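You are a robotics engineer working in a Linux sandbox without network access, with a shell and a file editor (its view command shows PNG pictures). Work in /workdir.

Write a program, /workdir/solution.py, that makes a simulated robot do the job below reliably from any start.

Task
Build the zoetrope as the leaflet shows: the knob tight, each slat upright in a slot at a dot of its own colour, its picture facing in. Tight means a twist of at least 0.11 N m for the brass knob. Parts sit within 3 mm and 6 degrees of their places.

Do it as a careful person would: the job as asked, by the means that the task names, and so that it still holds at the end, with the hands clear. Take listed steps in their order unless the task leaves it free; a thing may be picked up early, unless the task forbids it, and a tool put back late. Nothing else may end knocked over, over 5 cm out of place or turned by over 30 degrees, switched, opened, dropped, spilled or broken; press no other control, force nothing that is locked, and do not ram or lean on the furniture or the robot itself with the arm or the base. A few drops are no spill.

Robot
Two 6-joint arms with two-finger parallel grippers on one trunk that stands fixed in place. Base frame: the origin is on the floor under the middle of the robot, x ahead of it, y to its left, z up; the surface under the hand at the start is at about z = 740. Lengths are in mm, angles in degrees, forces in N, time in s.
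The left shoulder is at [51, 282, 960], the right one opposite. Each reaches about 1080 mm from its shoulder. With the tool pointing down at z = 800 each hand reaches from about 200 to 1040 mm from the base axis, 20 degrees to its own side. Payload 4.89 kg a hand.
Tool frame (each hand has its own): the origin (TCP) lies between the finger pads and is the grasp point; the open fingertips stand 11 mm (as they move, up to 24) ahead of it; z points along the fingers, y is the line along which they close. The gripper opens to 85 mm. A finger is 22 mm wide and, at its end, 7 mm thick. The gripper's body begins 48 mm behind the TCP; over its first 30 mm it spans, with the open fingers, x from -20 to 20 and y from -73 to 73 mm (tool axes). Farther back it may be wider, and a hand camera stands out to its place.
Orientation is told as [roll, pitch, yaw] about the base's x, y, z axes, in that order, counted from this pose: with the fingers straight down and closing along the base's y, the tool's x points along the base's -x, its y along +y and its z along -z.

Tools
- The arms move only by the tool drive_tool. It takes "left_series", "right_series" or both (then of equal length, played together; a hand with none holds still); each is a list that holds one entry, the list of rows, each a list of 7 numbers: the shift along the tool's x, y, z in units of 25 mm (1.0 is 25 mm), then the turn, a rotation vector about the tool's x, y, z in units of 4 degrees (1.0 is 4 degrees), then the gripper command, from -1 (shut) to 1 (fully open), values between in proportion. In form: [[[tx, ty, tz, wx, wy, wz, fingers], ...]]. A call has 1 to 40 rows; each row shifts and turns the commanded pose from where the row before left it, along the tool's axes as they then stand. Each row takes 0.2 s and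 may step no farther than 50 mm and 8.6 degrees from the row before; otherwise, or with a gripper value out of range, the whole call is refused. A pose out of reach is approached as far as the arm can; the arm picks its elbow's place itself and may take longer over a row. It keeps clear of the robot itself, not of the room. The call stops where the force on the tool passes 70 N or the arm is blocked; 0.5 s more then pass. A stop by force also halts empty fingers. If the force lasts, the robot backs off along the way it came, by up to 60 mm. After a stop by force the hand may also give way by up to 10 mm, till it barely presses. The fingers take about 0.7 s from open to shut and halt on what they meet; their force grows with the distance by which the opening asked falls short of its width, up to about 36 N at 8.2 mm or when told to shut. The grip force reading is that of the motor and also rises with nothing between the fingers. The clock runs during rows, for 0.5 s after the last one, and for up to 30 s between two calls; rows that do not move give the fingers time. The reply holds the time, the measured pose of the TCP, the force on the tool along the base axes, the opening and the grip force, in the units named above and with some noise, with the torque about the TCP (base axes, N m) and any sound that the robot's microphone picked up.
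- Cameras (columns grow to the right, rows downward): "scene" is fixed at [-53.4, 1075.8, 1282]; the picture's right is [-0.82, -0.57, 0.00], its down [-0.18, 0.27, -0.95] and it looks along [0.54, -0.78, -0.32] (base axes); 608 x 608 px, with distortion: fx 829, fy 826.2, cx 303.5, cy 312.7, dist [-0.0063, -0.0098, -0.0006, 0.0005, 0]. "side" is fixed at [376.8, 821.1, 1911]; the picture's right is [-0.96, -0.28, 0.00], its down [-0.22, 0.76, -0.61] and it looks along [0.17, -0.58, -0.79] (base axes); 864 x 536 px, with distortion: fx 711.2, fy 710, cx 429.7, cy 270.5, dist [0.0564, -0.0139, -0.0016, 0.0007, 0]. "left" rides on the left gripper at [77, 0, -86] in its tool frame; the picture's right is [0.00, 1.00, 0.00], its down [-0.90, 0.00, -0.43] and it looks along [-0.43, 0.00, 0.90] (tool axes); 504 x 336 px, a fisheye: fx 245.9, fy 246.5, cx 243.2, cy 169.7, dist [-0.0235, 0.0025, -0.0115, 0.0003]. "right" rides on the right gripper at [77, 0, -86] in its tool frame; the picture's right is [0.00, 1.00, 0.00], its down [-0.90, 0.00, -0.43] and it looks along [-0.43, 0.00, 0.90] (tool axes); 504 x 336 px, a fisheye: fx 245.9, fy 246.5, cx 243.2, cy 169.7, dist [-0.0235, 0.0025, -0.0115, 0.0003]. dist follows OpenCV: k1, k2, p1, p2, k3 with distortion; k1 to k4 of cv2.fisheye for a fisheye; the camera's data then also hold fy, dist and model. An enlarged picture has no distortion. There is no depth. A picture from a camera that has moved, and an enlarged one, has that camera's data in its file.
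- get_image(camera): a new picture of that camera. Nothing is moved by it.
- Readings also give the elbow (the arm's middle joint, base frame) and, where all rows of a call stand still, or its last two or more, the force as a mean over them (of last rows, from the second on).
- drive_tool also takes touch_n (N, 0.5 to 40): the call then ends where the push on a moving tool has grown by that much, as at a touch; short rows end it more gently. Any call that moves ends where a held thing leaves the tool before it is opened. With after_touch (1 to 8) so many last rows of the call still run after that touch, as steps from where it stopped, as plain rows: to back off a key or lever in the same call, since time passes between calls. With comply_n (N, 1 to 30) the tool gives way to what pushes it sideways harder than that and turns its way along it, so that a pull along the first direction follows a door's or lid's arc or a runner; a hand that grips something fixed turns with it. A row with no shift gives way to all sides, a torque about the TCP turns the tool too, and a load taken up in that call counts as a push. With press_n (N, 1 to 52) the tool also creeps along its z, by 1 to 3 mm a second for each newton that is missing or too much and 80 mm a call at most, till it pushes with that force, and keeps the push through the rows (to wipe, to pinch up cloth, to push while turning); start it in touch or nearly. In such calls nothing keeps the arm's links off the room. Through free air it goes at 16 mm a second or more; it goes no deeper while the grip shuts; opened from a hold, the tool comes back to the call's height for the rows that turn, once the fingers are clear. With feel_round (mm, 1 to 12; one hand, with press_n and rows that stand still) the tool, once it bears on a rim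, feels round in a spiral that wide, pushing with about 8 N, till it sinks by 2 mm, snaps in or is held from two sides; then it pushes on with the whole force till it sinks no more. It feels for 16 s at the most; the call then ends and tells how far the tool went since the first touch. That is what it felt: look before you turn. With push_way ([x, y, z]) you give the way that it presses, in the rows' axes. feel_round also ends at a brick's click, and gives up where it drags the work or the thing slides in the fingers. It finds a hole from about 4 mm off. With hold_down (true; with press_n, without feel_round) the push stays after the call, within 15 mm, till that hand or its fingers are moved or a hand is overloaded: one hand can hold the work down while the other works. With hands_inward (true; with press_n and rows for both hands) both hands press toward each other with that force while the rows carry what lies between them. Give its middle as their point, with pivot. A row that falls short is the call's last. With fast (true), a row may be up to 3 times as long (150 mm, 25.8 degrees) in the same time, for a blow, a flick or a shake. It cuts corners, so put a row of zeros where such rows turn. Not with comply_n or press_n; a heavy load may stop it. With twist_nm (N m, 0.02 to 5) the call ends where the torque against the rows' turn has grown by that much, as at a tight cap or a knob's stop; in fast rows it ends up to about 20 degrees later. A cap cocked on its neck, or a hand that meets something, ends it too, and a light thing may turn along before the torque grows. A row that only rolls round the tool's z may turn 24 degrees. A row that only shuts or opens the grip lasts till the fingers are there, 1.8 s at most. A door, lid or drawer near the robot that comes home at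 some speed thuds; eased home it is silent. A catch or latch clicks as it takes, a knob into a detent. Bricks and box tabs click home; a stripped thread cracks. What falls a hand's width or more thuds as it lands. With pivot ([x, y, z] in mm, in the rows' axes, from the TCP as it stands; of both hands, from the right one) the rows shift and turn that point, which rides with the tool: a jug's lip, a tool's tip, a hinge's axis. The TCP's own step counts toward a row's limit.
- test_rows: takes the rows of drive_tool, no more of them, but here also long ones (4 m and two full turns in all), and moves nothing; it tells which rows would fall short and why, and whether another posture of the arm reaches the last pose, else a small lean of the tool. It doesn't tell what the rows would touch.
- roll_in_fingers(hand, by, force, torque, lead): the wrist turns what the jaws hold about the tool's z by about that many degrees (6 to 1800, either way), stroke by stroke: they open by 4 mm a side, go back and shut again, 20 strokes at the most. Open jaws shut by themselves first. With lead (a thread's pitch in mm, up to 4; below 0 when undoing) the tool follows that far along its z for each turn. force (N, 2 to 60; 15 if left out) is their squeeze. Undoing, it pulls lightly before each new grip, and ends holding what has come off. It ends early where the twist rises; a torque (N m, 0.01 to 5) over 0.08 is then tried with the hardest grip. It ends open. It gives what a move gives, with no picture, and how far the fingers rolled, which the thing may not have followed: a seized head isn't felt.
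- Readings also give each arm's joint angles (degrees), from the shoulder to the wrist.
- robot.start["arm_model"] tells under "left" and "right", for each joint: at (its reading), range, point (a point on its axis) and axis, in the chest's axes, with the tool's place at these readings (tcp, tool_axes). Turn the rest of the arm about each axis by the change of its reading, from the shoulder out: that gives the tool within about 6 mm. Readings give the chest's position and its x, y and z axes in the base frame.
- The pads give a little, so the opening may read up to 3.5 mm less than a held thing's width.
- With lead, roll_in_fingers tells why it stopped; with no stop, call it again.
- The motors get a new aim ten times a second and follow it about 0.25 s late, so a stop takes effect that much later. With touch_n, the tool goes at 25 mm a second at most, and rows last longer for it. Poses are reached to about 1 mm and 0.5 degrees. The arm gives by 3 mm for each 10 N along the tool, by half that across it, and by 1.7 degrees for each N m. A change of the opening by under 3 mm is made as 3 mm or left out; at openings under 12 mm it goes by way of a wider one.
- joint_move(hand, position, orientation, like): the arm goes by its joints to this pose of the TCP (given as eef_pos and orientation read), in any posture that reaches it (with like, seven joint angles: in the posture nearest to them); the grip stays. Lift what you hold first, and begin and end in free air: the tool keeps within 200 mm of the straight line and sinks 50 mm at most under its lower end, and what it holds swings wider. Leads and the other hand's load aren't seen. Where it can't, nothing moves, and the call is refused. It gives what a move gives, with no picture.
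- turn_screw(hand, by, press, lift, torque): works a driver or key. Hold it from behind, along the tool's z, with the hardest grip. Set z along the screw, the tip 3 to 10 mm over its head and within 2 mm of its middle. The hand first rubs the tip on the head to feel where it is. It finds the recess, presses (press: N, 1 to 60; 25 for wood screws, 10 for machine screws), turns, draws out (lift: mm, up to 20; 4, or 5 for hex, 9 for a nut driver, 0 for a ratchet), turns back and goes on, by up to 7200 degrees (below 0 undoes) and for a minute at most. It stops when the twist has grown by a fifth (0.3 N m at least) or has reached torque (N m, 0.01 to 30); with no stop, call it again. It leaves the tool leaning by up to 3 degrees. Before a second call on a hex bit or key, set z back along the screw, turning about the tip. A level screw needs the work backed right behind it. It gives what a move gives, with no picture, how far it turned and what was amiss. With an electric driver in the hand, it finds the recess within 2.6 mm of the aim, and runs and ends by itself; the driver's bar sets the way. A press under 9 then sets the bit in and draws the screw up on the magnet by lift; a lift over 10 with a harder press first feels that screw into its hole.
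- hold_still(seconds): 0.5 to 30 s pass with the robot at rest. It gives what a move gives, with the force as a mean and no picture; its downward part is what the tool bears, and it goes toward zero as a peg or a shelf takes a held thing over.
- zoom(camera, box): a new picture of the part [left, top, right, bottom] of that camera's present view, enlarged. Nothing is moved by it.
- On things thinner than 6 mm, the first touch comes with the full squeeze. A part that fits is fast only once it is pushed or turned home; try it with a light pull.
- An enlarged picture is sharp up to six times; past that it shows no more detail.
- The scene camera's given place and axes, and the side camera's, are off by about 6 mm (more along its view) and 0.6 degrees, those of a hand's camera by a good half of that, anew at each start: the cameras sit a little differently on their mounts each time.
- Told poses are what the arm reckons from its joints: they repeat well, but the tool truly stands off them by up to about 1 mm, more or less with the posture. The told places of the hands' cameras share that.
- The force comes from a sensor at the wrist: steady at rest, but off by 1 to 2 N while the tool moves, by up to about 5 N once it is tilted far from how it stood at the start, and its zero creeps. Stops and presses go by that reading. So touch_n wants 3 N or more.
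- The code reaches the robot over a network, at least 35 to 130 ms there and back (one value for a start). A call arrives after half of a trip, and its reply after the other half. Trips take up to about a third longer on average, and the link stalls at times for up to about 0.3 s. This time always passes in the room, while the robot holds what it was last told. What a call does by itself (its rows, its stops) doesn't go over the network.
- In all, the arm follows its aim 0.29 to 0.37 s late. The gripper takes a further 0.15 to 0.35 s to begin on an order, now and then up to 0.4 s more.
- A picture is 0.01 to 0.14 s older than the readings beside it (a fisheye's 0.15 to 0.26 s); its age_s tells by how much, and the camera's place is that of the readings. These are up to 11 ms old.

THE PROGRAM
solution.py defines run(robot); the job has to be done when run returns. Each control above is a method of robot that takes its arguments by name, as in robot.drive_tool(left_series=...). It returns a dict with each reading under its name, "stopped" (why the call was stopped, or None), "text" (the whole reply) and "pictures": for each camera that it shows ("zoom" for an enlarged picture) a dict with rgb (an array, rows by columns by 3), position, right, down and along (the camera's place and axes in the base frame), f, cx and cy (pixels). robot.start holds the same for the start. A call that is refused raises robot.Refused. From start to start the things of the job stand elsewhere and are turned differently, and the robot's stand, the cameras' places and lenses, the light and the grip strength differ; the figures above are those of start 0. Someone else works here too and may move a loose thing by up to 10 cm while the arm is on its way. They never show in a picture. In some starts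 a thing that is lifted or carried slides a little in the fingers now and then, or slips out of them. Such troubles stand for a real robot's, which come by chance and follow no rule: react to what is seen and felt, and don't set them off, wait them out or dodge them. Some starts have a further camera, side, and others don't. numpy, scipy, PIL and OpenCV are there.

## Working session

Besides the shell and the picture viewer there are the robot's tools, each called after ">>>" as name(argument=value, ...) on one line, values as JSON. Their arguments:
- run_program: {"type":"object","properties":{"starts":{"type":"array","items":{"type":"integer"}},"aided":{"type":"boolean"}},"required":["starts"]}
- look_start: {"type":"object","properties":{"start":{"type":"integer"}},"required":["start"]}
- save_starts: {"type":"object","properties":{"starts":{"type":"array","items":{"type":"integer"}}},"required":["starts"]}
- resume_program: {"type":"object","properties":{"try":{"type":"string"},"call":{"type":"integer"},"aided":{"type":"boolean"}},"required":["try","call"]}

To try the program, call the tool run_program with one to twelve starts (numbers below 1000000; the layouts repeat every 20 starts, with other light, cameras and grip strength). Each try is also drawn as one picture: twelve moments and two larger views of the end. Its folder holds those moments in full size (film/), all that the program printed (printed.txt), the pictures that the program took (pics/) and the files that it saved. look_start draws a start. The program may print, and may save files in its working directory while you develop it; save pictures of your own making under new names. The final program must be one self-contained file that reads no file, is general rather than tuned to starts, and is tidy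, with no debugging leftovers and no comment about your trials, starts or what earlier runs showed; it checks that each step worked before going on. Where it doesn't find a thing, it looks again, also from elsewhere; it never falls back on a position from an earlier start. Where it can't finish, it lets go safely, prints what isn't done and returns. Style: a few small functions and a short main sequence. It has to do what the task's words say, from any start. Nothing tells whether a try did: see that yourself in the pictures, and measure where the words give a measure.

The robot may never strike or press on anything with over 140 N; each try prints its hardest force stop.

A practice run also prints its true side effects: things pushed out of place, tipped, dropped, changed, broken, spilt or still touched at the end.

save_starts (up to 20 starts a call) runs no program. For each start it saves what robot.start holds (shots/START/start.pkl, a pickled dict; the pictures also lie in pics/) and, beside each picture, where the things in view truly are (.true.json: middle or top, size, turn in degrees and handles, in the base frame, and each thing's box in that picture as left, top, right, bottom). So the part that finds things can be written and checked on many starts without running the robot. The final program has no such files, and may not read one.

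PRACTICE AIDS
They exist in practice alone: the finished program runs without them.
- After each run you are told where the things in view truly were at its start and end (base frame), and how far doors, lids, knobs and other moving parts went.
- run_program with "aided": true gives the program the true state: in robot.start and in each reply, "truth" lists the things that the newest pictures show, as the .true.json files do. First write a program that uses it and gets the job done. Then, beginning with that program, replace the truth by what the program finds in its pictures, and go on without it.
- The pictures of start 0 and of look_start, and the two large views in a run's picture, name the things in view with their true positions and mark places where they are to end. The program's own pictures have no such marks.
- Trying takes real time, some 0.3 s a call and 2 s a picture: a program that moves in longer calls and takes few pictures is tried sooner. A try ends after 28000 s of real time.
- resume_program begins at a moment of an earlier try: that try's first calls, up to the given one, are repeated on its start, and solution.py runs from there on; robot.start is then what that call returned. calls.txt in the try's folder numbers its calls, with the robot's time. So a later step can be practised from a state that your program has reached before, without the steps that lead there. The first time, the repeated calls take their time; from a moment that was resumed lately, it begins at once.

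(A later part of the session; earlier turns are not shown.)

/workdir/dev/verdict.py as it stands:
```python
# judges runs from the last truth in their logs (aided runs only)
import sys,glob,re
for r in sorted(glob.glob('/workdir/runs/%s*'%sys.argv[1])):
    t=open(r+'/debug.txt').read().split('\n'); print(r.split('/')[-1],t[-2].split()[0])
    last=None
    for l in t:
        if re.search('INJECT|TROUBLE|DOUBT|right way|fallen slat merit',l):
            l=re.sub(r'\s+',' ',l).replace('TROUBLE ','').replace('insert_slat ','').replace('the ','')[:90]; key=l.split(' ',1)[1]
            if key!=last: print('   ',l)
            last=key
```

```bash
cd /workdir && ls -la --time-style=full-iso runs/022*/debug.txt runs/022*/film.png | awk '{print $7,$9}' | cut -c1-8,19-; sed 's/ T \[[^]]*\]//' runs/022_start62/debug.txt | awk '$1>2040 && $1<2068' | grep -v '   pic' | cut -c1-200 | tail -14; echo; sed 's/ T \[[^]]*\]//' runs/022_start60/debug.txt | awk '$1>1660 && $1<1740' | grep -v '   pic' | cut -c1-190
```

```text
05:52:22 runs/022_start24/debug.txt
00:00:00 runs/022_start24/film.png
07:10:47 runs/022_start25/debug.txt
00:00:00 runs/022_start25/film.png
05:16:50 runs/022_start32/debug.txt
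00:00:00 runs/022_start32/film.png
05:26:22 runs/022_start49/debug.txt
00:00:00 runs/022_start49/film.png
06:48:01 runs/022_start56/debug.txt
00:00:00 runs/022_start56/film.png
05:22:40 runs/022_start60/debug.txt
00:00:00 runs/022_start60/film.png
05:20:55 runs/022_start62/debug.txt
00:00:00 runs/022_start62/film.png
04:59:08 runs/022_start67/debug.txt
00:00:00 runs/022_start67/film.png
2046.4    . l 11 rows  [622.0, 118.9, 917.1] [0.0, 0.2, 45.2] gap 85.2 F [0.1, 0.7, -0.1]  
2047.3    . l 1 rows  [622.0, 118.9, 917.1] [0.0, 0.2, 45.2] gap 85.2 F [-0.1, 0.7, 0.1]  
2051.6    . l 17 rows  [622.0, 182.4, 916.8] [-0.2, -0.1, -44.9] gap 85.2 F [0.3, 1.0, -0.6]  
2052.5    . l 1 rows  [622.0, 182.3, 917.0] [-0.2, -0.1, -44.9] gap 85.2 F [0.2, 1.2, -0.5]  
2052.5 measure purple fallen slat [654.8  150.46 751.  ] tilt 89.56 0.94
2052.5 take purple fallen slat merit 3.9 of 33
2052.5 grasp [654.8  150.46 768.3 ] yaw -68.99 lean 0.0 width 34.02
2055.0    . l 1 rows  [622.0, 182.4, 917.0] [-0.2, -0.1, -44.9] gap 47.1 F [0.2, 1.0, -0.6]  
2055.9    . l 1 rows  [622.0, 182.4, 917.0] [-0.2, -0.1, -44.9] gap 47.1 F [0.2, 1.1, -0.6]  
2058.4    . l 9 rows  [654.4, 150.6, 908.9] [0.0, 0.0, -68.9] gap 47.1 F [0.1, 0.8, -0.5]  
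2063.9    . l 24 rows {'touch_n': 5.0} [654.4, 150.8, 793.6] [0.0, 0.0, -68.9] gap 47.1 F [0.0, 1.3, -0.6]  
2065.7    . l 9 rows {'touch_n': 5.0} [654.8, 150.5, 783.8] [0.0, 0.0, -68.8] gap 47.1 F [0.1, 0.9, -0.2] stopped in row 6 (left hand): the force on the tool changed by as much as was asked; the comma
2067.6    . l 6 rows  [654.4, 150.5, 813.5] [0.0, -0.1, -68.9] gap 47.1 F [-0.4, 0.9, -1.2]  
2067.6 TROUBLE insert_slat the fingers missed the purple fallen slat

1663.2    . l 17 rows  [464.6, 139.6, 915.2] [-0.2, -0.1, -44.8] gap 85.1 F [0.7, -2.0, -1.2]  
1664.0    . l 1 rows  [464.6, 139.6, 915.3] [-0.2, -0.1, -44.8] gap 85.1 F [0.5, -1.9, -1.5]  
1664.0 measure purple fallen slat [496.56 108.   750.7 ] tilt 90.38 0.98
1667.6    . l 12 rows  [573.8, 107.9, 910.1] [0.1, 0.1, -0.2] gap 85.1 F [1.1, -1.5, -0.9]  
1668.5    . l 1 rows  [573.7, 107.9, 910.2] [0.1, 0.1, -0.2] gap 85.1 F [1.1, -1.5, -0.7]  
1668.5 right way round 0.3570013 -0.046972916 72.5 67.5
1668.5 take purple fallen slat merit -4.0 of 1
1668.5 grasp [506.68 129.77 768.25] yaw -114.93 lean 0.0 width 34.0
1670.2    . l 1 rows  [573.7, 107.9, 910.2] [0.1, 0.1, -0.2] gap 47.1 F [1.1, -1.5, -0.6]  
1671.2    . l 1 rows  [573.7, 107.9, 910.2] [0.1, 0.1, -0.2] gap 47.1 F [1.2, -1.8, -0.9]  
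1675.9    . l 20 rows  [506.2, 129.7, 908.5] [0.1, -0.2, -114.8] gap 47.1 F [0.5, -1.4, -1.0]  
1681.4    . l 24 rows {'touch_n': 5.0} [506.3, 129.4, 793.2] [0.0, -0.2, -114.8] gap 47.1 F [0.9, -1.2, -1.1]  
1684.0    . l 9 rows {'touch_n': 5.0} [506.2, 129.2, 770.4] [0.0, -0.1, -114.8] gap 47.1 F [0.4, -1.5, -0.4] stopped in row 9 (left hand): the force on the tool changed by as much as was ask
1685.3    . l 3 rows  [506.4, 129.3, 772.6] [0.1, -0.2, -114.8] gap 47.1 F [0.7, -0.8, -0.4]  
1687.3    . l 1 rows  [506.3, 129.3, 772.6] [0.1, -0.2, -114.8] gap 33.8 F [1.1, -0.6, -0.5]  
1688.2    . l 1 rows  [506.3, 129.3, 772.6] [0.1, -0.2, -114.8] gap 33.8 F [0.9, -0.8, -0.3]  
1688.2 HELD gripped purple slat off [ 28.05 233.25 -89.99] tilt 3 gap 33.8
1690.2    . l 6 rows  [506.3, 129.3, 789.9] [0.1, -0.2, -114.8] gap 33.8 F [0.6, -1.2, -2.1]  
1692.2    . l 7 rows  [506.1, 129.4, 974.6] [0.0, -0.2, -114.8] gap 33.8 F [0.8, -1.4, -1.7]  
1692.2 HELD lifted purple slat off [ 28.74 233.35 111.6 ] tilt 3 gap 33.8
1697.6    . l 23 rows  [511.0, 39.7, 999.3] [-13.7, -89.8, -31.5] gap 33.8 F [-1.1, -4.8, 4.4]  
1697.6 take purple slat merit 7.2 of 1
1697.6 grasp [ 526.71   23.87 1041.57] yaw 44.63 lean 0.72 width 3.0
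1699.0    . r 1 rows  [398.5, -524.7, 1078.5] [0.0, 0.1, -0.2] gap 15.6 F [1.0, -1.4, -0.2]  
1699.9    . r 1 rows  [398.5, -524.7, 1078.6] [0.0, 0.1, -0.2] gap 15.6 F [1.2, -1.4, -0.1]  
1704.0    . r 17 rows  [525.7, 24.2, 1096.5] [0.6, -0.2, 44.6] gap 15.6 F [0.6, -0.8, -0.3]  
1705.9    . r 6 rows {'touch_n': 5.0} [526.1, 24.1, 1066.4] [0.6, -0.2, 44.6] gap 15.6 F [1.1, -1.5, 0.2]  
1708.4    . r 9 rows {'touch_n': 5.0} [526.4, 24.4, 1041.4] [0.6, -0.2, 44.6] gap 15.6 F [0.8, -1.0, -0.3]  
1709.8    . r 1 rows  [526.5, 24.3, 1041.4] [0.5, -0.2, 44.6] gap 2.7 F [0.9, -1.8, 0.1]  
1710.7    . r 1 rows  [526.5, 24.2, 1041.4] [0.5, -0.2, 44.6] gap 2.7 F [1.0, -1.9, -0.1]  
1710.7 HELD gripped purple slat off [-145.48 -129.21  180.96] tilt 3 gap 2.7
1712.1    . l 1 rows  [511.0, 40.4, 999.0] [-10.9, -89.7, -34.3] gap 46.7 F [-1.7, -4.7, 5.1]  
1712.9    . l 1 rows  [511.0, 40.4, 999.0] [-10.7, -89.7, -34.5] gap 46.7 F [-1.9, -5.0, 5.1]  
1715.4    . l 9 rows  [461.6, 89.2, 999.3] [-10.9, -89.7, -34.3] gap 46.7 F [-1.5, -4.6, 5.4]  
1715.4 TROUBLE insert_slat drive_tool was refused: row 6 steps farther than a row can; nothing moved
1716.7    . r 1 rows  [526.4, 24.3, 1041.4] [0.6, -0.2, 44.6] gap 16.0 F [0.3, -1.4, -0.1]  heard: thud
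1717.5    . r 1 rows  [526.4, 24.3, 1041.4] [0.6, -0.2, 44.6] gap 16.0 F [0.3, -1.0, -0.1]  
1719.4    . r 6 rows  [526.2, 24.2, 1071.6] [0.6, -0.2, 44.6] gap 16.0 F [0.0, -1.1, -0.5]  
1723.5    . r 17 rows  [400.5, -525.1, 1079.9] [-0.1, 0.2, 0.2] gap 16.0 F [0.9, -0.7, 0.1]  
1728.8    . l 23 rows  [695.0, 40.7, 1027.3] [0.0, -0.3, 0.0] gap 46.7 F [0.4, -1.5, -1.4]  
1729.6    . l 1 rows  [695.0, 40.8, 1027.3] [0.0, -0.3, 0.0] gap 46.7 F [0.5, -1.5, -1.4]  
1729.6 disc left [639.65  40.05 797.56] 26.47 1.0
1729.6 filled [0, 1, 2, 3, 4, 5, 6, 7, 8, 9, 10]
1735.7    . l 26 rows  [566.0, 108.5, 1059.8] [0.1, 0.4, -179.7] gap 46.7 F [0.0, -1.1, -1.5]  
1736.6    . l 1 rows  [566.0, 108.4, 1059.8] [0.1, 0.4, -179.7] gap 46.7 F [0.2, -1.1, -1.4]  
1736.6 confirm purple slat [517.67  85.2  789.9 ] 0.34
1739.6    . l 10 rows  [540.8, 161.7, 1060.0] [0.2, 0.2, -130.0] gap 46.7 F [0.7, -1.7, -0.9]  
```

```bash
cd /workdir && for s in 24 49 56; do python dev/verdict.py 022_start$s | grep -v 'not where it was seen' | sed 's/out of fingers//; s/right way round.*/RWR/; s/ fallen slat/ F/; s/drive_tool was refused.*/REFUSED/; s/^ *//' | tr '\n' ';' | cut -c1-1900; echo; done
```

```text
022_start24 3948.5;651.1 INJECT drop knob [ 591.8 -109.6 976. ];899.9 INJECT drop red slat [ 668.3 -111.5 974.5];905.5 red slat slipped ;1213.5 INJECT drop blue slat [705.2 242.5 974.7];1219.3 blue slat slipped ;1256.6 INJECT drop blue slat [666.3 129.3 975.2];1262.7 blue slat slipped ;1738.4 take blue F merit -0.8 of 7;1808.1 RWR;1808.1 take blue F merit -4.5 of 1;1853.7 REFUSED;2002.9 take blue F merit -4.5 of 3;2039.5 blue F slipped ;2094.7 INJECT drop purple slat [ 577.2 -215.2 974.7];2100.6 purple slat slipped ;2184.9 take purple F merit 3.5 of 11;2261.1 RWR;2261.1 take purple F merit -1.1 of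 1;2308.9 fingers missed purple slat;2374.6 take purple F merit -0.8 of 33;2399.0 fingers missed purple F;2526.3 take purple F merit 0.7 of 32;2618.8 RWR;2618.8 take purple F merit -6.9 of 1;2642.6 purple F slipped ;3073.1 take purple F merit 2.2 of 25;3149.4 RWR;3149.4 take purple F merit -0.8 of 1;3169.0 left hand did not get to [437. -67. 975.];

022_start49 2814.7;455.1 INJECT drop bearing [589.7 -61.2 894.3];579.5 set_knob fingers missed knob;910.4 red slat slipped ;1237.9 blue slat slipped ;1294.2 INJECT drop blue slat [693.7 259.5 975.4];1300.3 blue slat slipped ;1781.1 take blue F merit -0.7 of 6;1807.6 left hand did not get to [445. 9. 909.];1955.2 left hand has no way to take blue F;2121.1 left hand has no way to take blue F;2211.3 take blue F merit -5.9 of 1;2290.4 RWR;2290.4 take blue F merit -3.4 of 1;2338.6 REFUSED;2481.0 right hand has no way to take blue slat;2499.0 take blue F merit -6.8 of 6;2561.6 RWR;2561.6 left hand has no way to take blue F;2652.8 take blue F merit -0.5 of 10;2725.8 RWR;2725.8 take blue F merit -3.9 of 1;2774.7 REFUSED;

022_start56 4847.8;1066.2 INJECT drop blue slat [838.4 156.3 974.9];1072.1 blue slat slipped ;1315.2 INJECT drop orange slat [ 794.4 -165.7 975.1];1321.2 orange slat slipped ;1543.2 DOUBTFUL slot 7 0.0;1543.2 orange slat does not stand in its slot;1580.9 take orange F merit 4.9 of 33;1599.6 fingers missed orange F;1614.3 take orange F merit 0.8 of 32;1634.6 fingers missed orange F;1712.7 INJECT drop yellow slat [760.5 164.7 975.4];1718.5 yellow slat slipped ;1834.8 take yellow F merit 4.6 of 15;1910.6 RWR;1910.6 take yellow F merit -4.1 of 1;2144.8 yellow slat did not go into its place;3050.9 take blue F merit -4.2 of 2;3121.6 RWR;3121.6 take blue F merit -4.5 of 1;3467.2 take orange F merit -4.7 of 1;3478.2 fingers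 missed orange F;3552.0 take orange F merit 4.9 of 33;3571.2 fingers missed orange F;3707.9 take yellow F merit 4.3 of 21;3783.2 RWR;3783.2 take yellow F merit -2.9 of 1;4018.7 yellow slat did not go into its place;4156.5 take yellow F merit 4.3 of 16;4230.8 RWR;4230.8 take yellow F merit -3.6 of 1;4262.2 yellow F slipped ;4405.7 take orange F merit -4.5 of 1;4416.5 fingers missed orange F;4451.4 take orange F merit 4.9 of 33;4470.2 fingers missed orange F;4485.0 take orange F merit 1.0 of 30;4505.2 fingers missed orange F;4519.8 take orange F merit 2.9 of 16;4540.3 orange F slipped ;4655.1 take yellow F merit -5.4 of 1;4670.6 fingers missed yellow F;4795.4 take yellow F merit -5.4 of 1;4810.8 fingers missed yellow F;
```

```bash
cd /workdir && wc -l dev/src/*.py && cat dev/src/10_core.py
```

```text
  365 dev/src/10_core.py
  164 dev/src/20_parts.py
  157 dev/src/30_edges.py
  238 dev/src/40_bench.py
  173 dev/src/50_handle.py
  230 dev/src/60_build.py
 1327 total
"""Builds the zoetrope in the leaflet's order: collar, bearing, disc, bearing, washer, knob, twelve slats.

Everything is found with the two hand cameras, which are first calibrated on a ball bearing.
Lengths are in mm, angles in degrees, forces in N; places are in the base frame unless said otherwise.
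"""
import itertools
from dataclasses import dataclass

import cv2
import numpy as np
from scipy.ndimage import map_coordinates
from scipy.optimize import least_squares
from scipy.spatial.transform import Rotation

X, Y, Z = np.eye(3)
POINTING_DOWN = np.diag([-1.0, 1.0, -1.0])
MAT_GUESS = 749.0
TRAVEL_Z, STRIDE, FINGER_ROOM = 975.0, 45.0, 13.0
WRIST_RANGE = 165.0
ARM_LENGTH, WRIST_OUT, WRIST_ASIDE, WRIST_TO_TCP = 817.0, 100.0, 134.0, 242.0


class Trouble(Exception):
    """A step did not work."""


class Slipped(Trouble):
    """A part has left the fingers."""


# ---------------------------------------------------------------- geometry

def turn(vector):
    """Rotation matrix of a rotation vector in degrees."""
    return Rotation.from_rotvec(np.asarray(vector, float), degrees=True).as_matrix()


def turn_of(matrix):
    return Rotation.from_matrix(matrix).as_rotvec(degrees=True)


def tool(yaw=0.0, pitch=0.0, roll=0.0):
    """Tool axes for an orientation as the robot tells it."""
    return turn(yaw * Z) @ turn(pitch * Y) @ turn(roll * X) @ POINTING_DOWN


def wrap(angle, period=360.0):
    return (angle + period / 2) % period - period / 2


def bearing_of(vector):
    """Direction of a vector seen from above."""
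    return np.degrees(np.arctan2(vector[1], vector[0]))


def yaw_of(axes):
    """Yaw of tool axes once their lean is taken out."""
    return bearing_of(-(swing(axes[:, 2], -Z) @ axes)[:, 0])


def swing(a, b):
    """The smallest rotation that takes direction a to direction b."""
    axis = np.cross(a, b)
    return turn(unit(axis) * np.degrees(np.arctan2(np.linalg.norm(axis), a @ b)))


def unit(vectors):
    return vectors / (np.linalg.norm(vectors, axis=-1, keepdims=True) + 1e-12)


def spokes(angles):
    """Level unit vectors at these angles."""
    angles = np.radians(angles)
    return np.stack([np.cos(angles), np.sin(angles), 0 * angles], -1)


def at_height(point, z):
    return np.array([point[0], point[1], z])


def apart(a, b):
    """Level distance between two places."""
    return float(np.hypot(a[0] - b[0], a[1] - b[1]))


@dataclass
class Pose:
    place: np.ndarray
    axes: np.ndarray

    def __call__(self, points):
        """Points of this frame, in its parent frame."""
        return np.asarray(points, float) @ self.axes.T + self.place

    def __matmul__(self, other):
        return Pose(self(other.place), self.axes @ other.axes)

    def inverse(self):
        return Pose(-self.place @ self.axes, self.axes.T)

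    def nudged(self, change):
        """Shifted by change[:3] and turned by change[3:], along and about its own axes."""
        return self @ Pose(np.asarray(change[:3], float), turn(change[3:]))

    def raised(self, by):
        return Pose(self.place + by * Z, self.axes)

    def at(self, height):
        return Pose(at_height(self.place, height), self.axes)

    @property
    def tilt(self):
        return float(np.degrees(np.arccos(np.clip(self.axes[2, 2], -1, 1))))


def upright(place, yaw=0.0):
    return Pose(np.asarray(place, float), turn(yaw * Z))


# ---------------------------------------------------------------- pictures

class Picture:
    """An enlarged (distortion-free) picture of a hand's camera."""

    def __init__(self, shot, hand):
        self.rgb = shot["rgb"]
        self.focal = shot["f"]
        self.middle = np.array([shot["cx"], shot["cy"]])
        self.told = Pose(np.array(shot["position"]), np.stack([shot["right"], shot["down"], shot["along"]], 1))
        self.hand = hand
        self.tool = hand.pose
        self.gap = hand.gap
        self.fields = {}
        self.correct(hand.camera_error)

    def correct(self, camera_error):
        self.camera = self.told.nudged(camera_error)

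    def pixels(self, points):
        local = (np.asarray(points, float) - self.camera.place) @ self.camera.axes
        return local[..., :2] / np.maximum(local[..., 2:], 1.0) * self.focal + self.middle

    def on_level(self, pixels, z):
        """Where the rays through these pixels reach the height z."""
        flat = (np.asarray(pixels, float) - self.middle) / self.focal
        rays = np.concatenate([flat, np.ones_like(flat[..., :1])], -1) @ self.camera.axes.T
        return self.camera.place + rays * (z - self.camera.place[2]) / np.minimum(rays[..., 2:], -1e-3)

    def scale(self, point):
        """Pixels per mm at this place."""
        return self.focal / max((point - self.camera.place) @ self.camera.axes[:, 2], 1.0)

    def holds(self, points):
        pixels = self.pixels(points)
        return np.all((pixels > 2) & (pixels < np.array(self.rgb.shape[1::-1]) - 3), axis=-1)

    def colours(self, points):
        pixels = np.clip(np.rint(self.pixels(points)).astype(int), 0, np.array(self.rgb.shape[1::-1]) - 1)
        return cv2.blur(self.rgb, (3, 3))[pixels[..., 1], pixels[..., 0]].astype(np.float32)

    def falls(self, measure, shrink=1):
        """How fast and which way (as complex numbers) a measure of the colour falls, per pixel."""
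        if (measure, shrink) not in self.fields:
            small = cv2.resize(self.rgb.astype(np.float32), None, fx=1 / shrink, fy=1 / shrink,
                               interpolation=cv2.INTER_AREA)
            down, right = np.gradient(cv2.GaussianBlur(measure(small), (0, 0), 1.0))
            self.fields[measure, shrink] = -(right + 1j * down).astype(np.complex64)
        return self.fields[measure, shrink]

    def directions(self, measure, shrink):
        """The same with every clear edge at strength 1, and an empty border."""
        if (measure, -shrink) not in self.fields:
            falls = self.falls(measure, shrink)
            self.fields[measure, -shrink] = np.pad(falls / np.hypot(np.abs(falls), 0.06), 1)
        return self.fields[measure, -shrink]


# ---------------------------------------------------------------- hands

class Hand:
    """One arm: keeps track of its commanded pose (aim), moves it, and takes pictures."""

    def __init__(self, robot, side):
        self.robot, self.side = robot, side
        self.fingers = 1.0
        self.held = self.taken_at = None
        self.camera_error = np.zeros(6)
        self.read(robot.start)
        self.aim = self.pose
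        self.lens = robot.start["pictures"][side]
        self.camera_mount = self.pose.inverse() @ Picture(self.lens, self).told
        self.shoulder = np.array(robot.start["arm_model"][side]["point"][0]) + robot.start["chest position"]

    def call(self, control, **arguments):
        try:
            return getattr(self.robot, control)(**arguments)
        except self.robot.Refused as refusal:
            raise Trouble(f"{control} was refused: {refusal}") from None

    def read(self, reply):
        roll, pitch, yaw = reply[self.side + "_orientation"]
        self.pose = Pose(np.array(reply[self.side + "_eef_pos"], float), tool(yaw, pitch, roll))
        self.gap = reply[self.side + "_finger_gap"]
        self.force = np.array(reply[self.side + "_force"])
        self.torque = np.array(reply[self.side + "_wrist_torque"])
        self.stopped = reply["stopped"]
        self.text = reply["text"]
        note_reply(self, reply)  #dbg

    def heading(self, place):
        """The yaw at which the wrist is in the middle of its range."""
        out = (place - self.shoulder)[:2]
        aside = np.arcsin(min(WRIST_ASIDE / np.linalg.norm(out), 1.0))
        return bearing_of(out) + np.sign(self.shoulder[1]) * np.degrees(aside)

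    def wrist(self, pose):
        return wrap(yaw_of(pose.axes) - self.heading(pose.place))

    def reaches(self, pose):
        """Whether the arm gets there with a little to spare."""
        joint = pose([0, 0, -WRIST_TO_TCP])
        ahead = spokes(self.heading(joint))
        link = unit(np.array([-pose.axes[2, 2], pose.axes[:, 2] @ ahead]))
        span = np.array([ahead, Z]) @ (joint - self.shoulder) - WRIST_OUT * link
        return 220 < np.linalg.norm(span) < ARM_LENGTH - 6 and abs(self.wrist(pose)) <= WRIST_RANGE

    def above(self, pose, height):
        """The pose raised to this height, or as near to it as the arm reaches."""
        return next(filter(self.reaches, map(pose.at, np.arange(height, pose.place[2], -5.0))), pose)

    def drawn_in(self, pose):
        """The pose moved toward the shoulder until it is within reach."""
        inward = -spokes(bearing_of(pose.place - self.shoulder))
        return next(filter(self.reaches, (Pose(pose.place + by * inward, pose.axes) for by in range(0, 200, 2))), pose)

    def rows(self, poses, step=STRIDE):
        """Rows from the aim through these poses; turns go the way that the wrist allows."""
        rows, here = [], self.aim
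        for goal in poses:
            start = here
            spin = self.heading(goal.place) + self.wrist(goal) - self.heading(start.place) - self.wrist(start)
            lean = turn_of((turn(spin * Z) @ start.axes).T @ goal.axes)
            slant = max(np.hypot(*start.axes[:2, 2]), np.hypot(*goal.axes[:2, 2]))
            sweep = WRIST_TO_TCP * np.radians(np.linalg.norm(lean) + abs(spin) * slant)
            count = int(np.ceil(max((np.linalg.norm(goal.place - start.place) + sweep) / step,
                                    (abs(spin) + np.linalg.norm(lean)) / 8.4, 1)))
            for share in np.arange(1, count + 1) / count:
                pose = Pose(start.place + share * (goal.place - start.place),
                            turn(share * spin * Z) @ start.axes @ turn(share * lean))
                if share < 1 and sweep > STRIDE:
                    pose = self.drawn_in(pose)
                change = here.inverse() @ pose
                rows.append([*(change.place / 25).tolist(), *(turn_of(change.axes) / 4).tolist(), self.fingers])
                here = pose
        return rows

    def rest(self, count):
        return [[0.0] * 6 + [self.fingers]] * count

    def drive(self, rows, **options):
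        for first in range(0, len(rows), 40):
            note_call(self, rows[first:first + 40], options)  #dbg
            self.read(self.call("drive_tool", **{self.side + "_series": [rows[first:first + 40]]}, **options))
            if self.stopped:
                break
        if self.held and self.gap < max(self.held.kind.width - 5, 1.2):
            lost = self.held
            self.let_go()
            raise Slipped(f"the {lost} slipped out of the fingers")

    def move(self, *poses, step=STRIDE):
        """Through free air."""
        self.drive(self.rows(poses, step) + self.rest(2))
        self.aim = poses[-1]
        miss = self.pose.inverse() @ self.aim
        if np.linalg.norm(miss.place) > 2.0 or np.linalg.norm(turn_of(miss.axes)) > 0.7 or self.stopped:
            self.aim = self.pose
        if np.linalg.norm(miss.place) > 20.0 or np.linalg.norm(turn_of(miss.axes)) > 6.0 or self.stopped:
            raise Trouble(f"the {self.side} hand did not get to {np.round(poses[-1].place)}")

    def feel(self, goal, step, touch=5.0, **options):
        """Slowly toward the goal; tells whether it touched something on the way."""
        self.drive(self.rows([goal], step), touch_n=touch, **options)
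        touched = bool(self.stopped)
        self.aim = self.pose if touched or options else goal
        return touched

    def descend(self, goal):
        """Down by feel, the last stretch gently; tells whether it touched something on the way."""
        return self.feel(goal.raised(25), 5) or self.feel(goal, 3)

    def rise(self, by, step=STRIDE):
        self.move(self.above(self.aim, self.aim.place[2] + by), step=step)

    def back_off(self, by):
        """Straight up from a contact, which may have left the aim off the true pose."""
        self.aim = self.pose
        self.drive(self.rows([self.pose.raised(by)], 8) + self.rest(2))
        self.aim = self.pose

    def travel(self, goal):
        """Up, across above everything on the mat, and down to a pose in free air."""
        height = max(TRAVEL_Z, min(self.aim.place[2], goal.place[2]))
        self.move(self.above(self.aim, height), self.above(goal, height), goal)

    def park(self):
        pose = Pose(np.array([400.0, self.shoulder[1] * 1.25, 1080.0]), tool())
        if np.linalg.norm(self.pose.place - pose.place) > 10:
            self.travel(pose)

    def grip(self, opening):
        self.fingers = float(np.clip(opening / 42.5 - 1, -1, 1))
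        self.drive(self.rest(1))
        self.drive(self.rest(1))

    def let_go(self):
        width, self.held = max(self.held.kind.width, self.gap), None
        self.grip(width + FINGER_ROOM)
        self.aim = self.pose

    def zoom(self, box):
        width, height = self.lens["rgb"].shape[1::-1]
        left, top, right, bottom = np.clip(box, 0, [width, height] * 2).astype(int).tolist()
        if right - left < 20 or bottom - top < 20:
            raise Trouble("the camera does not face what it should look at")
        reply = self.call("zoom", camera=self.side, box=[left, top, right, bottom])
        note_truth(reply)  #dbg
        return keep(Picture(reply["pictures"]["zoom"], self))  #dbg
        return Picture(reply["pictures"]["zoom"], self)

    def look(self, place, radius):
        """An enlarged picture of a ball of this radius round the place."""
        local = (self.pose @ self.camera_mount).nudged(self.camera_error).inverse()(place)
        off_axis = np.arctan2(np.hypot(*local[:2]), local[2])
        pixel = unit(local[:2]) * off_axis * self.lens["f"] + [self.lens["cx"], self.lens["cy"]]
        half = max(np.arctan(radius / np.linalg.norm(local)) * self.lens["f"], 36)
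        return self.zoom([*(pixel - half), *(pixel + half)])

    def view(self, place, radius, offset, yaw=0.0, pitch=0.0):
        """Looks at a place from where it lies at this offset from the tool, at the nearest yaw within reach."""
        turns = (tool(yaw + change, pitch) for change in sorted(range(-180, 180, 15), key=abs))
        poses = [Pose(place - axes @ offset, axes) for axes in turns]
        pose = next(filter(self.reaches, itertools.chain(poses, map(self.drawn_in, poses))), None)
        if pose is None:
            raise Trouble(f"the {self.side} hand cannot look at {np.round(place)}")
        self.travel(pose)
        self.drive(self.rest(1))
        return self.look(place, radius)


def fingertips(gap):
    """How far the fingertips stand ahead of the TCP."""
    return np.interp(gap, [20, 30, 42, 55, 85], [24, 23.4, 22, 20, 11])


def gripper_clearance(pose, gap, points):
    """The least distance of these points from the gripper, which is taken as a few boxes."""
    half = gap / 2
    boxes = np.array([[-11, half, 0, 11, half + 7, 6], [-11, half, 6, 11, half + 14, 42],
                      [-16, 0, 42, 16, half + 37, 56], [-20, 0, 56, 20, half + 44, 72],
                      [-20, 0, 72, 20, 72, 104], [-56, 0, 104, 102, 46, 300]])
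    local = pose.inverse()(points)
    local = np.stack([local[:, 0], np.abs(local[:, 1]), fingertips(gap) - local[:, 2]], -1)[:, None]
    outside = np.maximum(boxes[:, :3] - local, local - boxes[:, 3:])
    return float(np.min(np.linalg.norm(np.maximum(outside, 0), axis=-1) + np.minimum(outside.max(-1), 0)))
```

```bash
cd /workdir && cat dev/src/20_parts.py dev/src/30_edges.py
```

```text
# ---------------------------------------------------------------- the parts and what they look like

SLAT_COLOURS = {"red": (200, 45, 45), "orange": (235, 125, 35), "yellow": (225, 195, 40),
                "green": (50, 150, 70), "blue": (40, 95, 200), "purple": (125, 65, 180)}
SLOT_COLOURS = list(SLAT_COLOURS) * 2
MAT_COLOUR, BRASS_COLOUR = (150, 125, 100), (170, 125, 40)


def shares(rgb):
    """A colour without its brightness."""
    rgb = np.asarray(rgb, np.float32) + 4
    return rgb / rgb.sum(-1, keepdims=True)


def tint(colour):
    """A measure that is 0 on the mat and 1 on this colour, in light and shade alike."""
    way = shares(colour) - shares(MAT_COLOUR)
    return lambda rgb: shares(rgb) @ way / (way @ way)


def light(rgb):
    return np.sqrt(rgb.max(-1) / rgb.mean()) * 3


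def dark(rgb):
    return -light(rgb)


def white(rgb):
    return np.sqrt(rgb.min(-1) / rgb.mean()) * 3


def hollow(rgb):
    return -white(rgb)


def reddish(rgb):
    return shares(rgb) @ np.float32([12, -24, 12])


def turned_shape(*profile, at=(0, 0, 0)):
    """Points on circles, each given as (radius, height)."""
    return np.concatenate([radius * spokes(np.arange(0, 360, 5.0)) + z * Z + at for radius, z in profile])


def block(xs, ys, zs):
    return np.array(list(itertools.product(xs, ys, zs)), float)


def facing(yaws, pitch=0, spin=0):
    """Axes that are spun about their z, then pitched, then turned to each of these yaws."""
    return tuple(turn(yaw * Z) @ turn(pitch * Y) @ turn(spin * Z) for yaw in yaws)


@dataclass(eq=False)
class Kind:
    """A kind of part. Its frame has the origin under its middle and z upward; a slat's picture faces its x."""
    name: str
    patches: list            # (points, measure): the measure is higher inside the points' outline than round it
    body: np.ndarray         # points that the gripper has to keep clear of
    width: float             # between the fingers
    height: float
    tips: float = 0.0        # height of the fingertips over its foot when it is held
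    stands: float = 0.0      # height of its foot over the mat
    rests: tuple = facing([0])  # the axes worth trying when it is looked for
    leans: float = 0.0       # how far it leans from those, as a rule
    grain: float = 0.75      # size of the details by which it is looked for

    def middle(self, pose):
        return pose([0, 0, self.height / 2])

    def posed(self, middle, axes):
        return Pose(middle - axes[:, 2] * self.height / 2, axes)

    def postures(self, middle):
        return [self.posed(middle, axes) for axes in self.rests]

    @property
    def radius(self):
        return max(np.linalg.norm(points - self.height / 2 * Z, axis=1).max() for points, _ in self.patches)


brassy = tint(BRASS_COLOUR)
DOT_RING, DOT_Z, SLOT_RING, SLOT_FLOOR, SLOT_MOUTH, DISC_RADIUS = 62.0, 4.3, 78.0, 5.0, 16.0, 91.0
DOTS = DOT_RING * spokes(np.arange(12) * 30.0) + DOT_Z * Z
SPINDLE_TOP, BOSS_TOP, THREAD_PITCH = 104.0, 26.0, 1.25
KNOB_SHAPE = turned_shape((14.7, 4.3), (14.7, 12.5), (12.5, 15.8), (9, 18.3), (4, 20))

BASE = Kind("base", [(block([-64, 64], [-64, 64], [10, 18]), reddish)],
            np.concatenate([block(np.arange(-64, 65, 8), np.arange(-64, 65, 8), [18]),
                            turned_shape((76, 10), (40, BOSS_TOP), (5, SPINDLE_TOP))]),
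            128, 18, rests=facing(range(0, 90, 5)), grain=2.0)
SPINDLE = Kind("spindle", [(turned_shape((3.1, 0)), white)], turned_shape((5, 0)), 10, 0, stands=SPINDLE_TOP, grain=0.4)
COLLAR = Kind("collar", [(turned_shape((10, 0.6), (10, 17.4)), brassy)], turned_shape((10, 0), (10, 18)),
              20, 18, tips=6, rests=facing([0]) + facing(range(0, 180, 20), 90))
BEARING = Kind("bearing", [(turned_shape((11.9, 9)), dark), (turned_shape((7.6, 9)), light)], turned_shape((15, 9)),
               30, 9, tips=-1.5, stands=7)
WASHER = Kind("washer", [(turned_shape((12, 0.5), (12, 8.5)), white), (turned_shape((5.3, 8.4)), hollow)],
              turned_shape((12, 9)), 24, 9, tips=-1, stands=7)
KNOB = Kind("knob", [(KNOB_SHAPE, brassy)], KNOB_SHAPE, 29, 20.5, tips=2)
DISC = Kind("disc", [(turned_shape((8.4, 0), at=dot), light) for dot in DOTS],
            turned_shape((DISC_RADIUS, 5), (83, SLOT_MOUTH), (73, SLOT_MOUTH), (22, 30)),
            43.5, 30, tips=11, stands=7, rests=facing(np.arange(0, 30, 3.75)), leans=5, grain=2.0)
PLATE = block([-1.5, 1.5], np.arange(-17, 18, 8.5), np.arange(0, 79, 13))
CORNERS = block([-1.5, 1.5], [-17, 17], [0, 78])
HOLDER = block([-5, 5], np.arange(-22, 23, 4), [10])
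SLAT = Kind("slat", [(block([1.6], [-14, 14], [17, 65.5]), white)], np.concatenate([PLATE, HOLDER]),
            3, 78, tips=34, rests=facing(range(0, 360, 15)), leans=1.5)
FALLEN_RESTS = sum((facing(range(0, 180 if pitch == 90 else 360, 15), pitch, spin)
                    for pitch in (90, 68, 45, 22) for spin in (0, 45, 90, 135)), ())
FALLEN_SLATS = {colour: Kind("fallen slat", [(CORNERS, tint(rgb))], PLATE, 3, 78, rests=FALLEN_RESTS, leans=8, grain=2.0)
                for colour, rgb in SLAT_COLOURS.items()}

# What goes on the spindle, in order, each with the height of its top over the mat once it is seated.
STACK = [(COLLAR, 44.0), (BEARING, 53.0), (DISC, 78.0), (BEARING, 83.0), (WASHER, 92.0)]


def hue_misfit(colours):
    """How far each of these colours is in hue from each slat colour."""
    hues = [np.angle(np.asarray(rgb, float) @ np.exp(2j * np.pi * np.arange(3) / 3), deg=True)
            for rgb in (colours, list(SLAT_COLOURS.values()))]
    return np.abs(wrap(hues[0][..., None] - hues[1]))


def share_of(colour, seen, mat):
    """The share of the seen colours that belong to a slat of this colour, rather than to the mat or another slat."""
    measure = tint(SLAT_COLOURS[colour])
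    vivid = (np.ptp(shares(seen), axis=1) > 1.5 * np.ptp(shares(mat))) | (measure(seen) > measure(mat) + 0.3)
    return np.mean(vivid & (hue_misfit(seen).argmin(1) == SLOT_COLOURS.index(colour)))


def slat_colour(picture, pose):
    frame = picture.colours(pose(block([1.5], [-10, -5, 0, 5, 10], [70, 73])))
    return SLOT_COLOURS[np.argmin(hue_misfit(np.median(frame, axis=0)))]


def right_way_round(picture, kind, pose):
    """The true axes of a slat that lies flat, of the four with this outline: the corners at its foot are cut off."""
    def colours(ys, zs):
        return picture.colours(pose(block([1.5 * np.sign(pose.axes[2, 0])], ys, zs)))

    foot, top = (kind.patches[0][1](colours([-16.8, -16.2, 16.2, 16.8], zs)).mean() for zs in ([0.2, 0.8], [77.2, 77.8]))
    rim, panel = (np.median(colours([-12, -9, 9, 12], zs).min(1)) for zs in ([6, 72], [21, 39, 57]))
    up, front = np.sign(top - foot + 1e-6), np.sign(panel - 1.3 * rim - 1e-3) * np.sign(pose.axes[2, 0])
    dbg("right way round", foot, top, rim, panel)  #dbg
    return pose.axes * [front, front * up, up]


def slots_of(picture, disc):
    """A slat's pose in each slot: red, orange, yellow, green, blue, purple and so on round the disc."""
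    misfit = hue_misfit(picture.colours(disc(DOTS)))
    rounds = [(first + way * np.arange(12)) % 12 for first in range(6) for way in (1, -1)]
    order = min(rounds, key=lambda dots: misfit[dots, np.arange(12) % 6].sum())
    if np.median(misfit[order, np.arange(12) % 6]) > 20:
        raise Trouble("the colours of the disc's dots are unclear")
    return [disc @ upright(SLOT_RING * spokes(30.0 * dot) + SLOT_FLOOR * Z, 30.0 * dot + 180) for dot in order]


def slot_is_filled(picture, slots, index):
    """Whether a picture from above shows the top of a slat of the right colour over this slot."""
    mat = np.median([picture.colours(slot([-13, 20, SLAT.height])) for slot in slots], axis=0)
    top = picture.colours(slots[index](block(range(-6, 10), range(-12, 13, 4), [SLAT.height])))
    if share_of(SLOT_COLOURS[index], top, mat) < 0.15: dbg("DOUBTFUL slot", index, share_of(SLOT_COLOURS[index], top, mat))  #dbg
    return share_of(SLOT_COLOURS[index], top, mat) > 0.04
# ---------------------------------------------------------------- fitting a part's outlines to pictures

def outline(picture, pose, points, count):
    """Points (in the part's frame) spread along the outline of a convex patch, with its outward normals in pixels."""
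    pixels = picture.pixels(pose(points))
    hull = cv2.convexHull(pixels.astype(np.float32), returnPoints=False)[:, 0]
    hull = np.append(hull, hull[0])
    sides = np.diff(pixels[hull], axis=0)
    run = np.append(0, np.cumsum(np.linalg.norm(sides, axis=1)))
    along = np.interp((np.arange(count) + 0.5) / count * run[-1], run, np.arange(len(hull)))
    side = np.minimum(along.astype(int), len(sides) - 1)
    share = (along - side)[:, None]
    return points[hull[side]] * (1 - share) + points[hull[side + 1]] * share, unit(sides[side] @ [[0, -1], [1, 0]])


def shows(picture, kind, pose):
    """A slat is not made out edge on, and its panel only from the front."""
    front = unit(picture.camera.place - kind.middle(pose)) @ pose.axes[:, 0]
    return "slat" not in kind.name or (front if kind is SLAT else abs(front)) > 0.15


def match(picture, kind, pose, radius):
    """Shifts the part, level and by up to radius, to where its outlines agree best: (agreement up to 1, its middle)."""
    middle = kind.middle(pose)
    shrink = max(1, int(picture.scale(middle) * kind.grain + 0.3))
    half = int(np.ceil(radius * picture.scale(middle) / shrink))
    window = np.arange(-half, half + 1)
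    count = max(40 // len(kind.patches), 8)
    score = 0.0
    for points, measure in kind.patches:
        local, normals = outline(picture, pose, points, count)
        field = picture.directions(measure, shrink)
        at = np.rint((picture.pixels(pose(local)) + 0.5) / shrink + 0.5).astype(int)
        rows = np.clip(at[:, 1, None, None] + window[:, None], 0, field.shape[0] - 1)
        columns = np.clip(at[:, 0, None, None] + window, 0, field.shape[1] - 1)
        score = score + (field[rows, columns] * (normals @ [1, -1j])[:, None, None].astype(np.complex64)).real.mean(0)
    row, column = np.unravel_index(np.argmax(score), score.shape)
    shifted = picture.on_level(picture.pixels(middle) + window[[column, row]] * shrink, middle[2])
    return score[row, column] / len(kind.patches), shifted


def matches(pictures, kind, guesses, radius):
    """Each guess moved to where the pictures show it best, the best first: (agreement, pose)."""
    found = []
    for guess in guesses:
        if all(shows(picture, kind, guess) for picture in pictures):
            scores, middles = zip(*(match(picture, kind, guess, radius) for picture in pictures))
            rays = [unit(middle - picture.camera.place) for picture, middle in zip(pictures, middles)]
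            across = [np.eye(3) - 0.999 * np.outer(ray, ray) for ray in rays]
            crossing = np.linalg.solve(sum(across), sum(map(np.matmul, across, middles)))
            found.append((np.mean(scores), kind.posed(crossing, guess.axes)))
    return sorted(found, key=lambda one: -one[0])


@dataclass
class Edges:
    """Where a picture shows the edges that belong to points of a part."""
    picture: Picture
    points: np.ndarray
    normals: np.ndarray
    pixels: np.ndarray
    clear: np.ndarray

    def misses(self, pose):
        return np.sum((self.picture.pixels(pose(self.points)) - self.pixels) * self.normals, axis=1)

    def quality(self, pose):
        """The share of the outline that has an edge where it should."""
        allowed = max(0.45 * self.picture.scale(pose.place), 1.2)
        return float(np.mean(self.clear & (np.abs(self.misses(pose)) < allowed)))


def find_edges(picture, kind, pose, reach):
    """Looks across the outlines, up to reach (mm) either way, for the steepest fall of each patch's measure."""
    scale = picture.scale(kind.middle(pose))
    steps = np.arange(-1.0, 1.01, 0.05) * max(reach * scale, 2.0)
    found = []
    for points, measure in kind.patches:
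        local, normals = outline(picture, pose, points, max(160 // len(kind.patches), 24))
        at = picture.pixels(pose(local))
        lines = at[:, None] + steps[:, None] * normals[:, None]
        slopes = map_coordinates(picture.falls(measure), [lines[..., 1], lines[..., 0]], order=1)
        fall = (slopes * (normals @ [1, -1j])[:, None]).real
        peak = np.maximum(fall - 0.7 * fall.max(1, keepdims=True), 0)
        peak *= np.abs(steps - steps[fall.argmax(1), None]) < 3
        offset = peak @ steps / (peak.sum(1) + 1e-9)
        clear = (fall.max(1) > 0.025) & (np.abs(offset) < 0.85 * steps[-1])
        found.append((local, normals, at + offset[:, None] * normals, clear))
    return Edges(picture, *map(np.concatenate, zip(*found)))


def solve(edges, guess, freedom, camera_free=False):
    """The pose that lays the outlines on the edges, and the camera's error if that is left free.

    freedom tells how far the guess may be off: along and about the base's axes, laid through the outlines' middle.
    """
    spread = np.concatenate([freedom, camera_free * np.array([3, 3, 3, 0.35, 0.35, 0.35]), [0.5]])
    free = np.flatnonzero(spread)
    frame = upright(guess(edges[0].points.mean(0)))
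    in_frame = frame.inverse() @ guess

    def apply(values):
        change = np.zeros(13)
        change[free] = values * spread[free]
        if camera_free:
            for seen in edges:
                seen.picture.correct(change[6:12])
        return frame.nudged(change[:6]) @ in_frame, change[6:12], change[12]

    def misses(values):
        moved, _, swell = apply(values)
        gaps = np.concatenate([(seen.misses(moved) + swell)[seen.clear] for seen in edges])
        return np.concatenate([0.6 * gaps / (1 + gaps ** 2 / 1.5) ** (0.2 if camera_free else 0.4), values])

    return apply(least_squares(misses, np.zeros(len(free)), max_nfev=40).x)[:2]


def fit(pictures, kind, guess, freedom):
    """Refines a pose that is within about 2 mm: (its quality in the worst picture, pose)."""
    pose = guess
    for reach in (2.5 * kind.grain + 0.3, 1.3 * kind.grain + 0.2, 0.8):
        edges = [find_edges(picture, kind, pose, reach) for picture in pictures]
        pose = solve(edges, guess, freedom)[0]
    note_fit(pictures, kind, pose, edges)  #dbg
    return min(seen.quality(pose) for seen in edges), pose


def spot(pictures, kind, guesses, radius):
    """Finds a part near the best of these guesses: (quality, pose). An unusual lean has to fit clearly better."""
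    best = [pose for _, pose in matches(pictures, kind, guesses, radius)[:3]]
    usual, leaning = (max((fit(pictures, kind, pose, [3, 3, 6, leans, leans, 8]) for pose in best),
                          key=lambda one: one[0], default=(0.0, guesses[0])) for leans in (kind.leans, 12))
    return leaning if leaning[0] > usual[0] + 0.12 else usual


def covered(picture, place, solids):
    """Whether the picture shows one of these solids at this place."""
    hulls = (cv2.convexHull(picture.pixels(points).astype(np.float32)) for points in solids)
    return any(cv2.pointPolygonTest(hull, tuple(picture.pixels(place)), False) > 0 for hull in hulls)


def search(pictures, kind, places, solids, colour=""):
    """Likely poses of such parts round these places and off the solids, the best first: (pose, picture)."""
    found, distinct = [], []
    cell = block(range(-32, 33, 2), range(-32, 33, 2), [0])
    for picture in pictures:
        mat = np.median(picture.rgb, axis=(0, 1))
        for middle in places[picture.holds(places)]:
            if not colour or share_of(colour, picture.colours(middle + cell), mat) > 0.06:
                found += [(*best, picture) for best in matches([picture], kind, kind.postures(middle), 29)[:1]]
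        picture.fields.clear()
    for agreement, pose, picture in sorted(found, key=lambda one: -one[0]):
        middle = kind.middle(pose)
        if (agreement > 0.5 and all(apart(middle, kind.middle(other)) > max(kind.radius, 22) for other, _ in distinct)
                and not covered(picture, middle, solids) and (not colour or slat_colour(picture, pose) == colour)):
            distinct.append((pose, picture))
    return distinct
```

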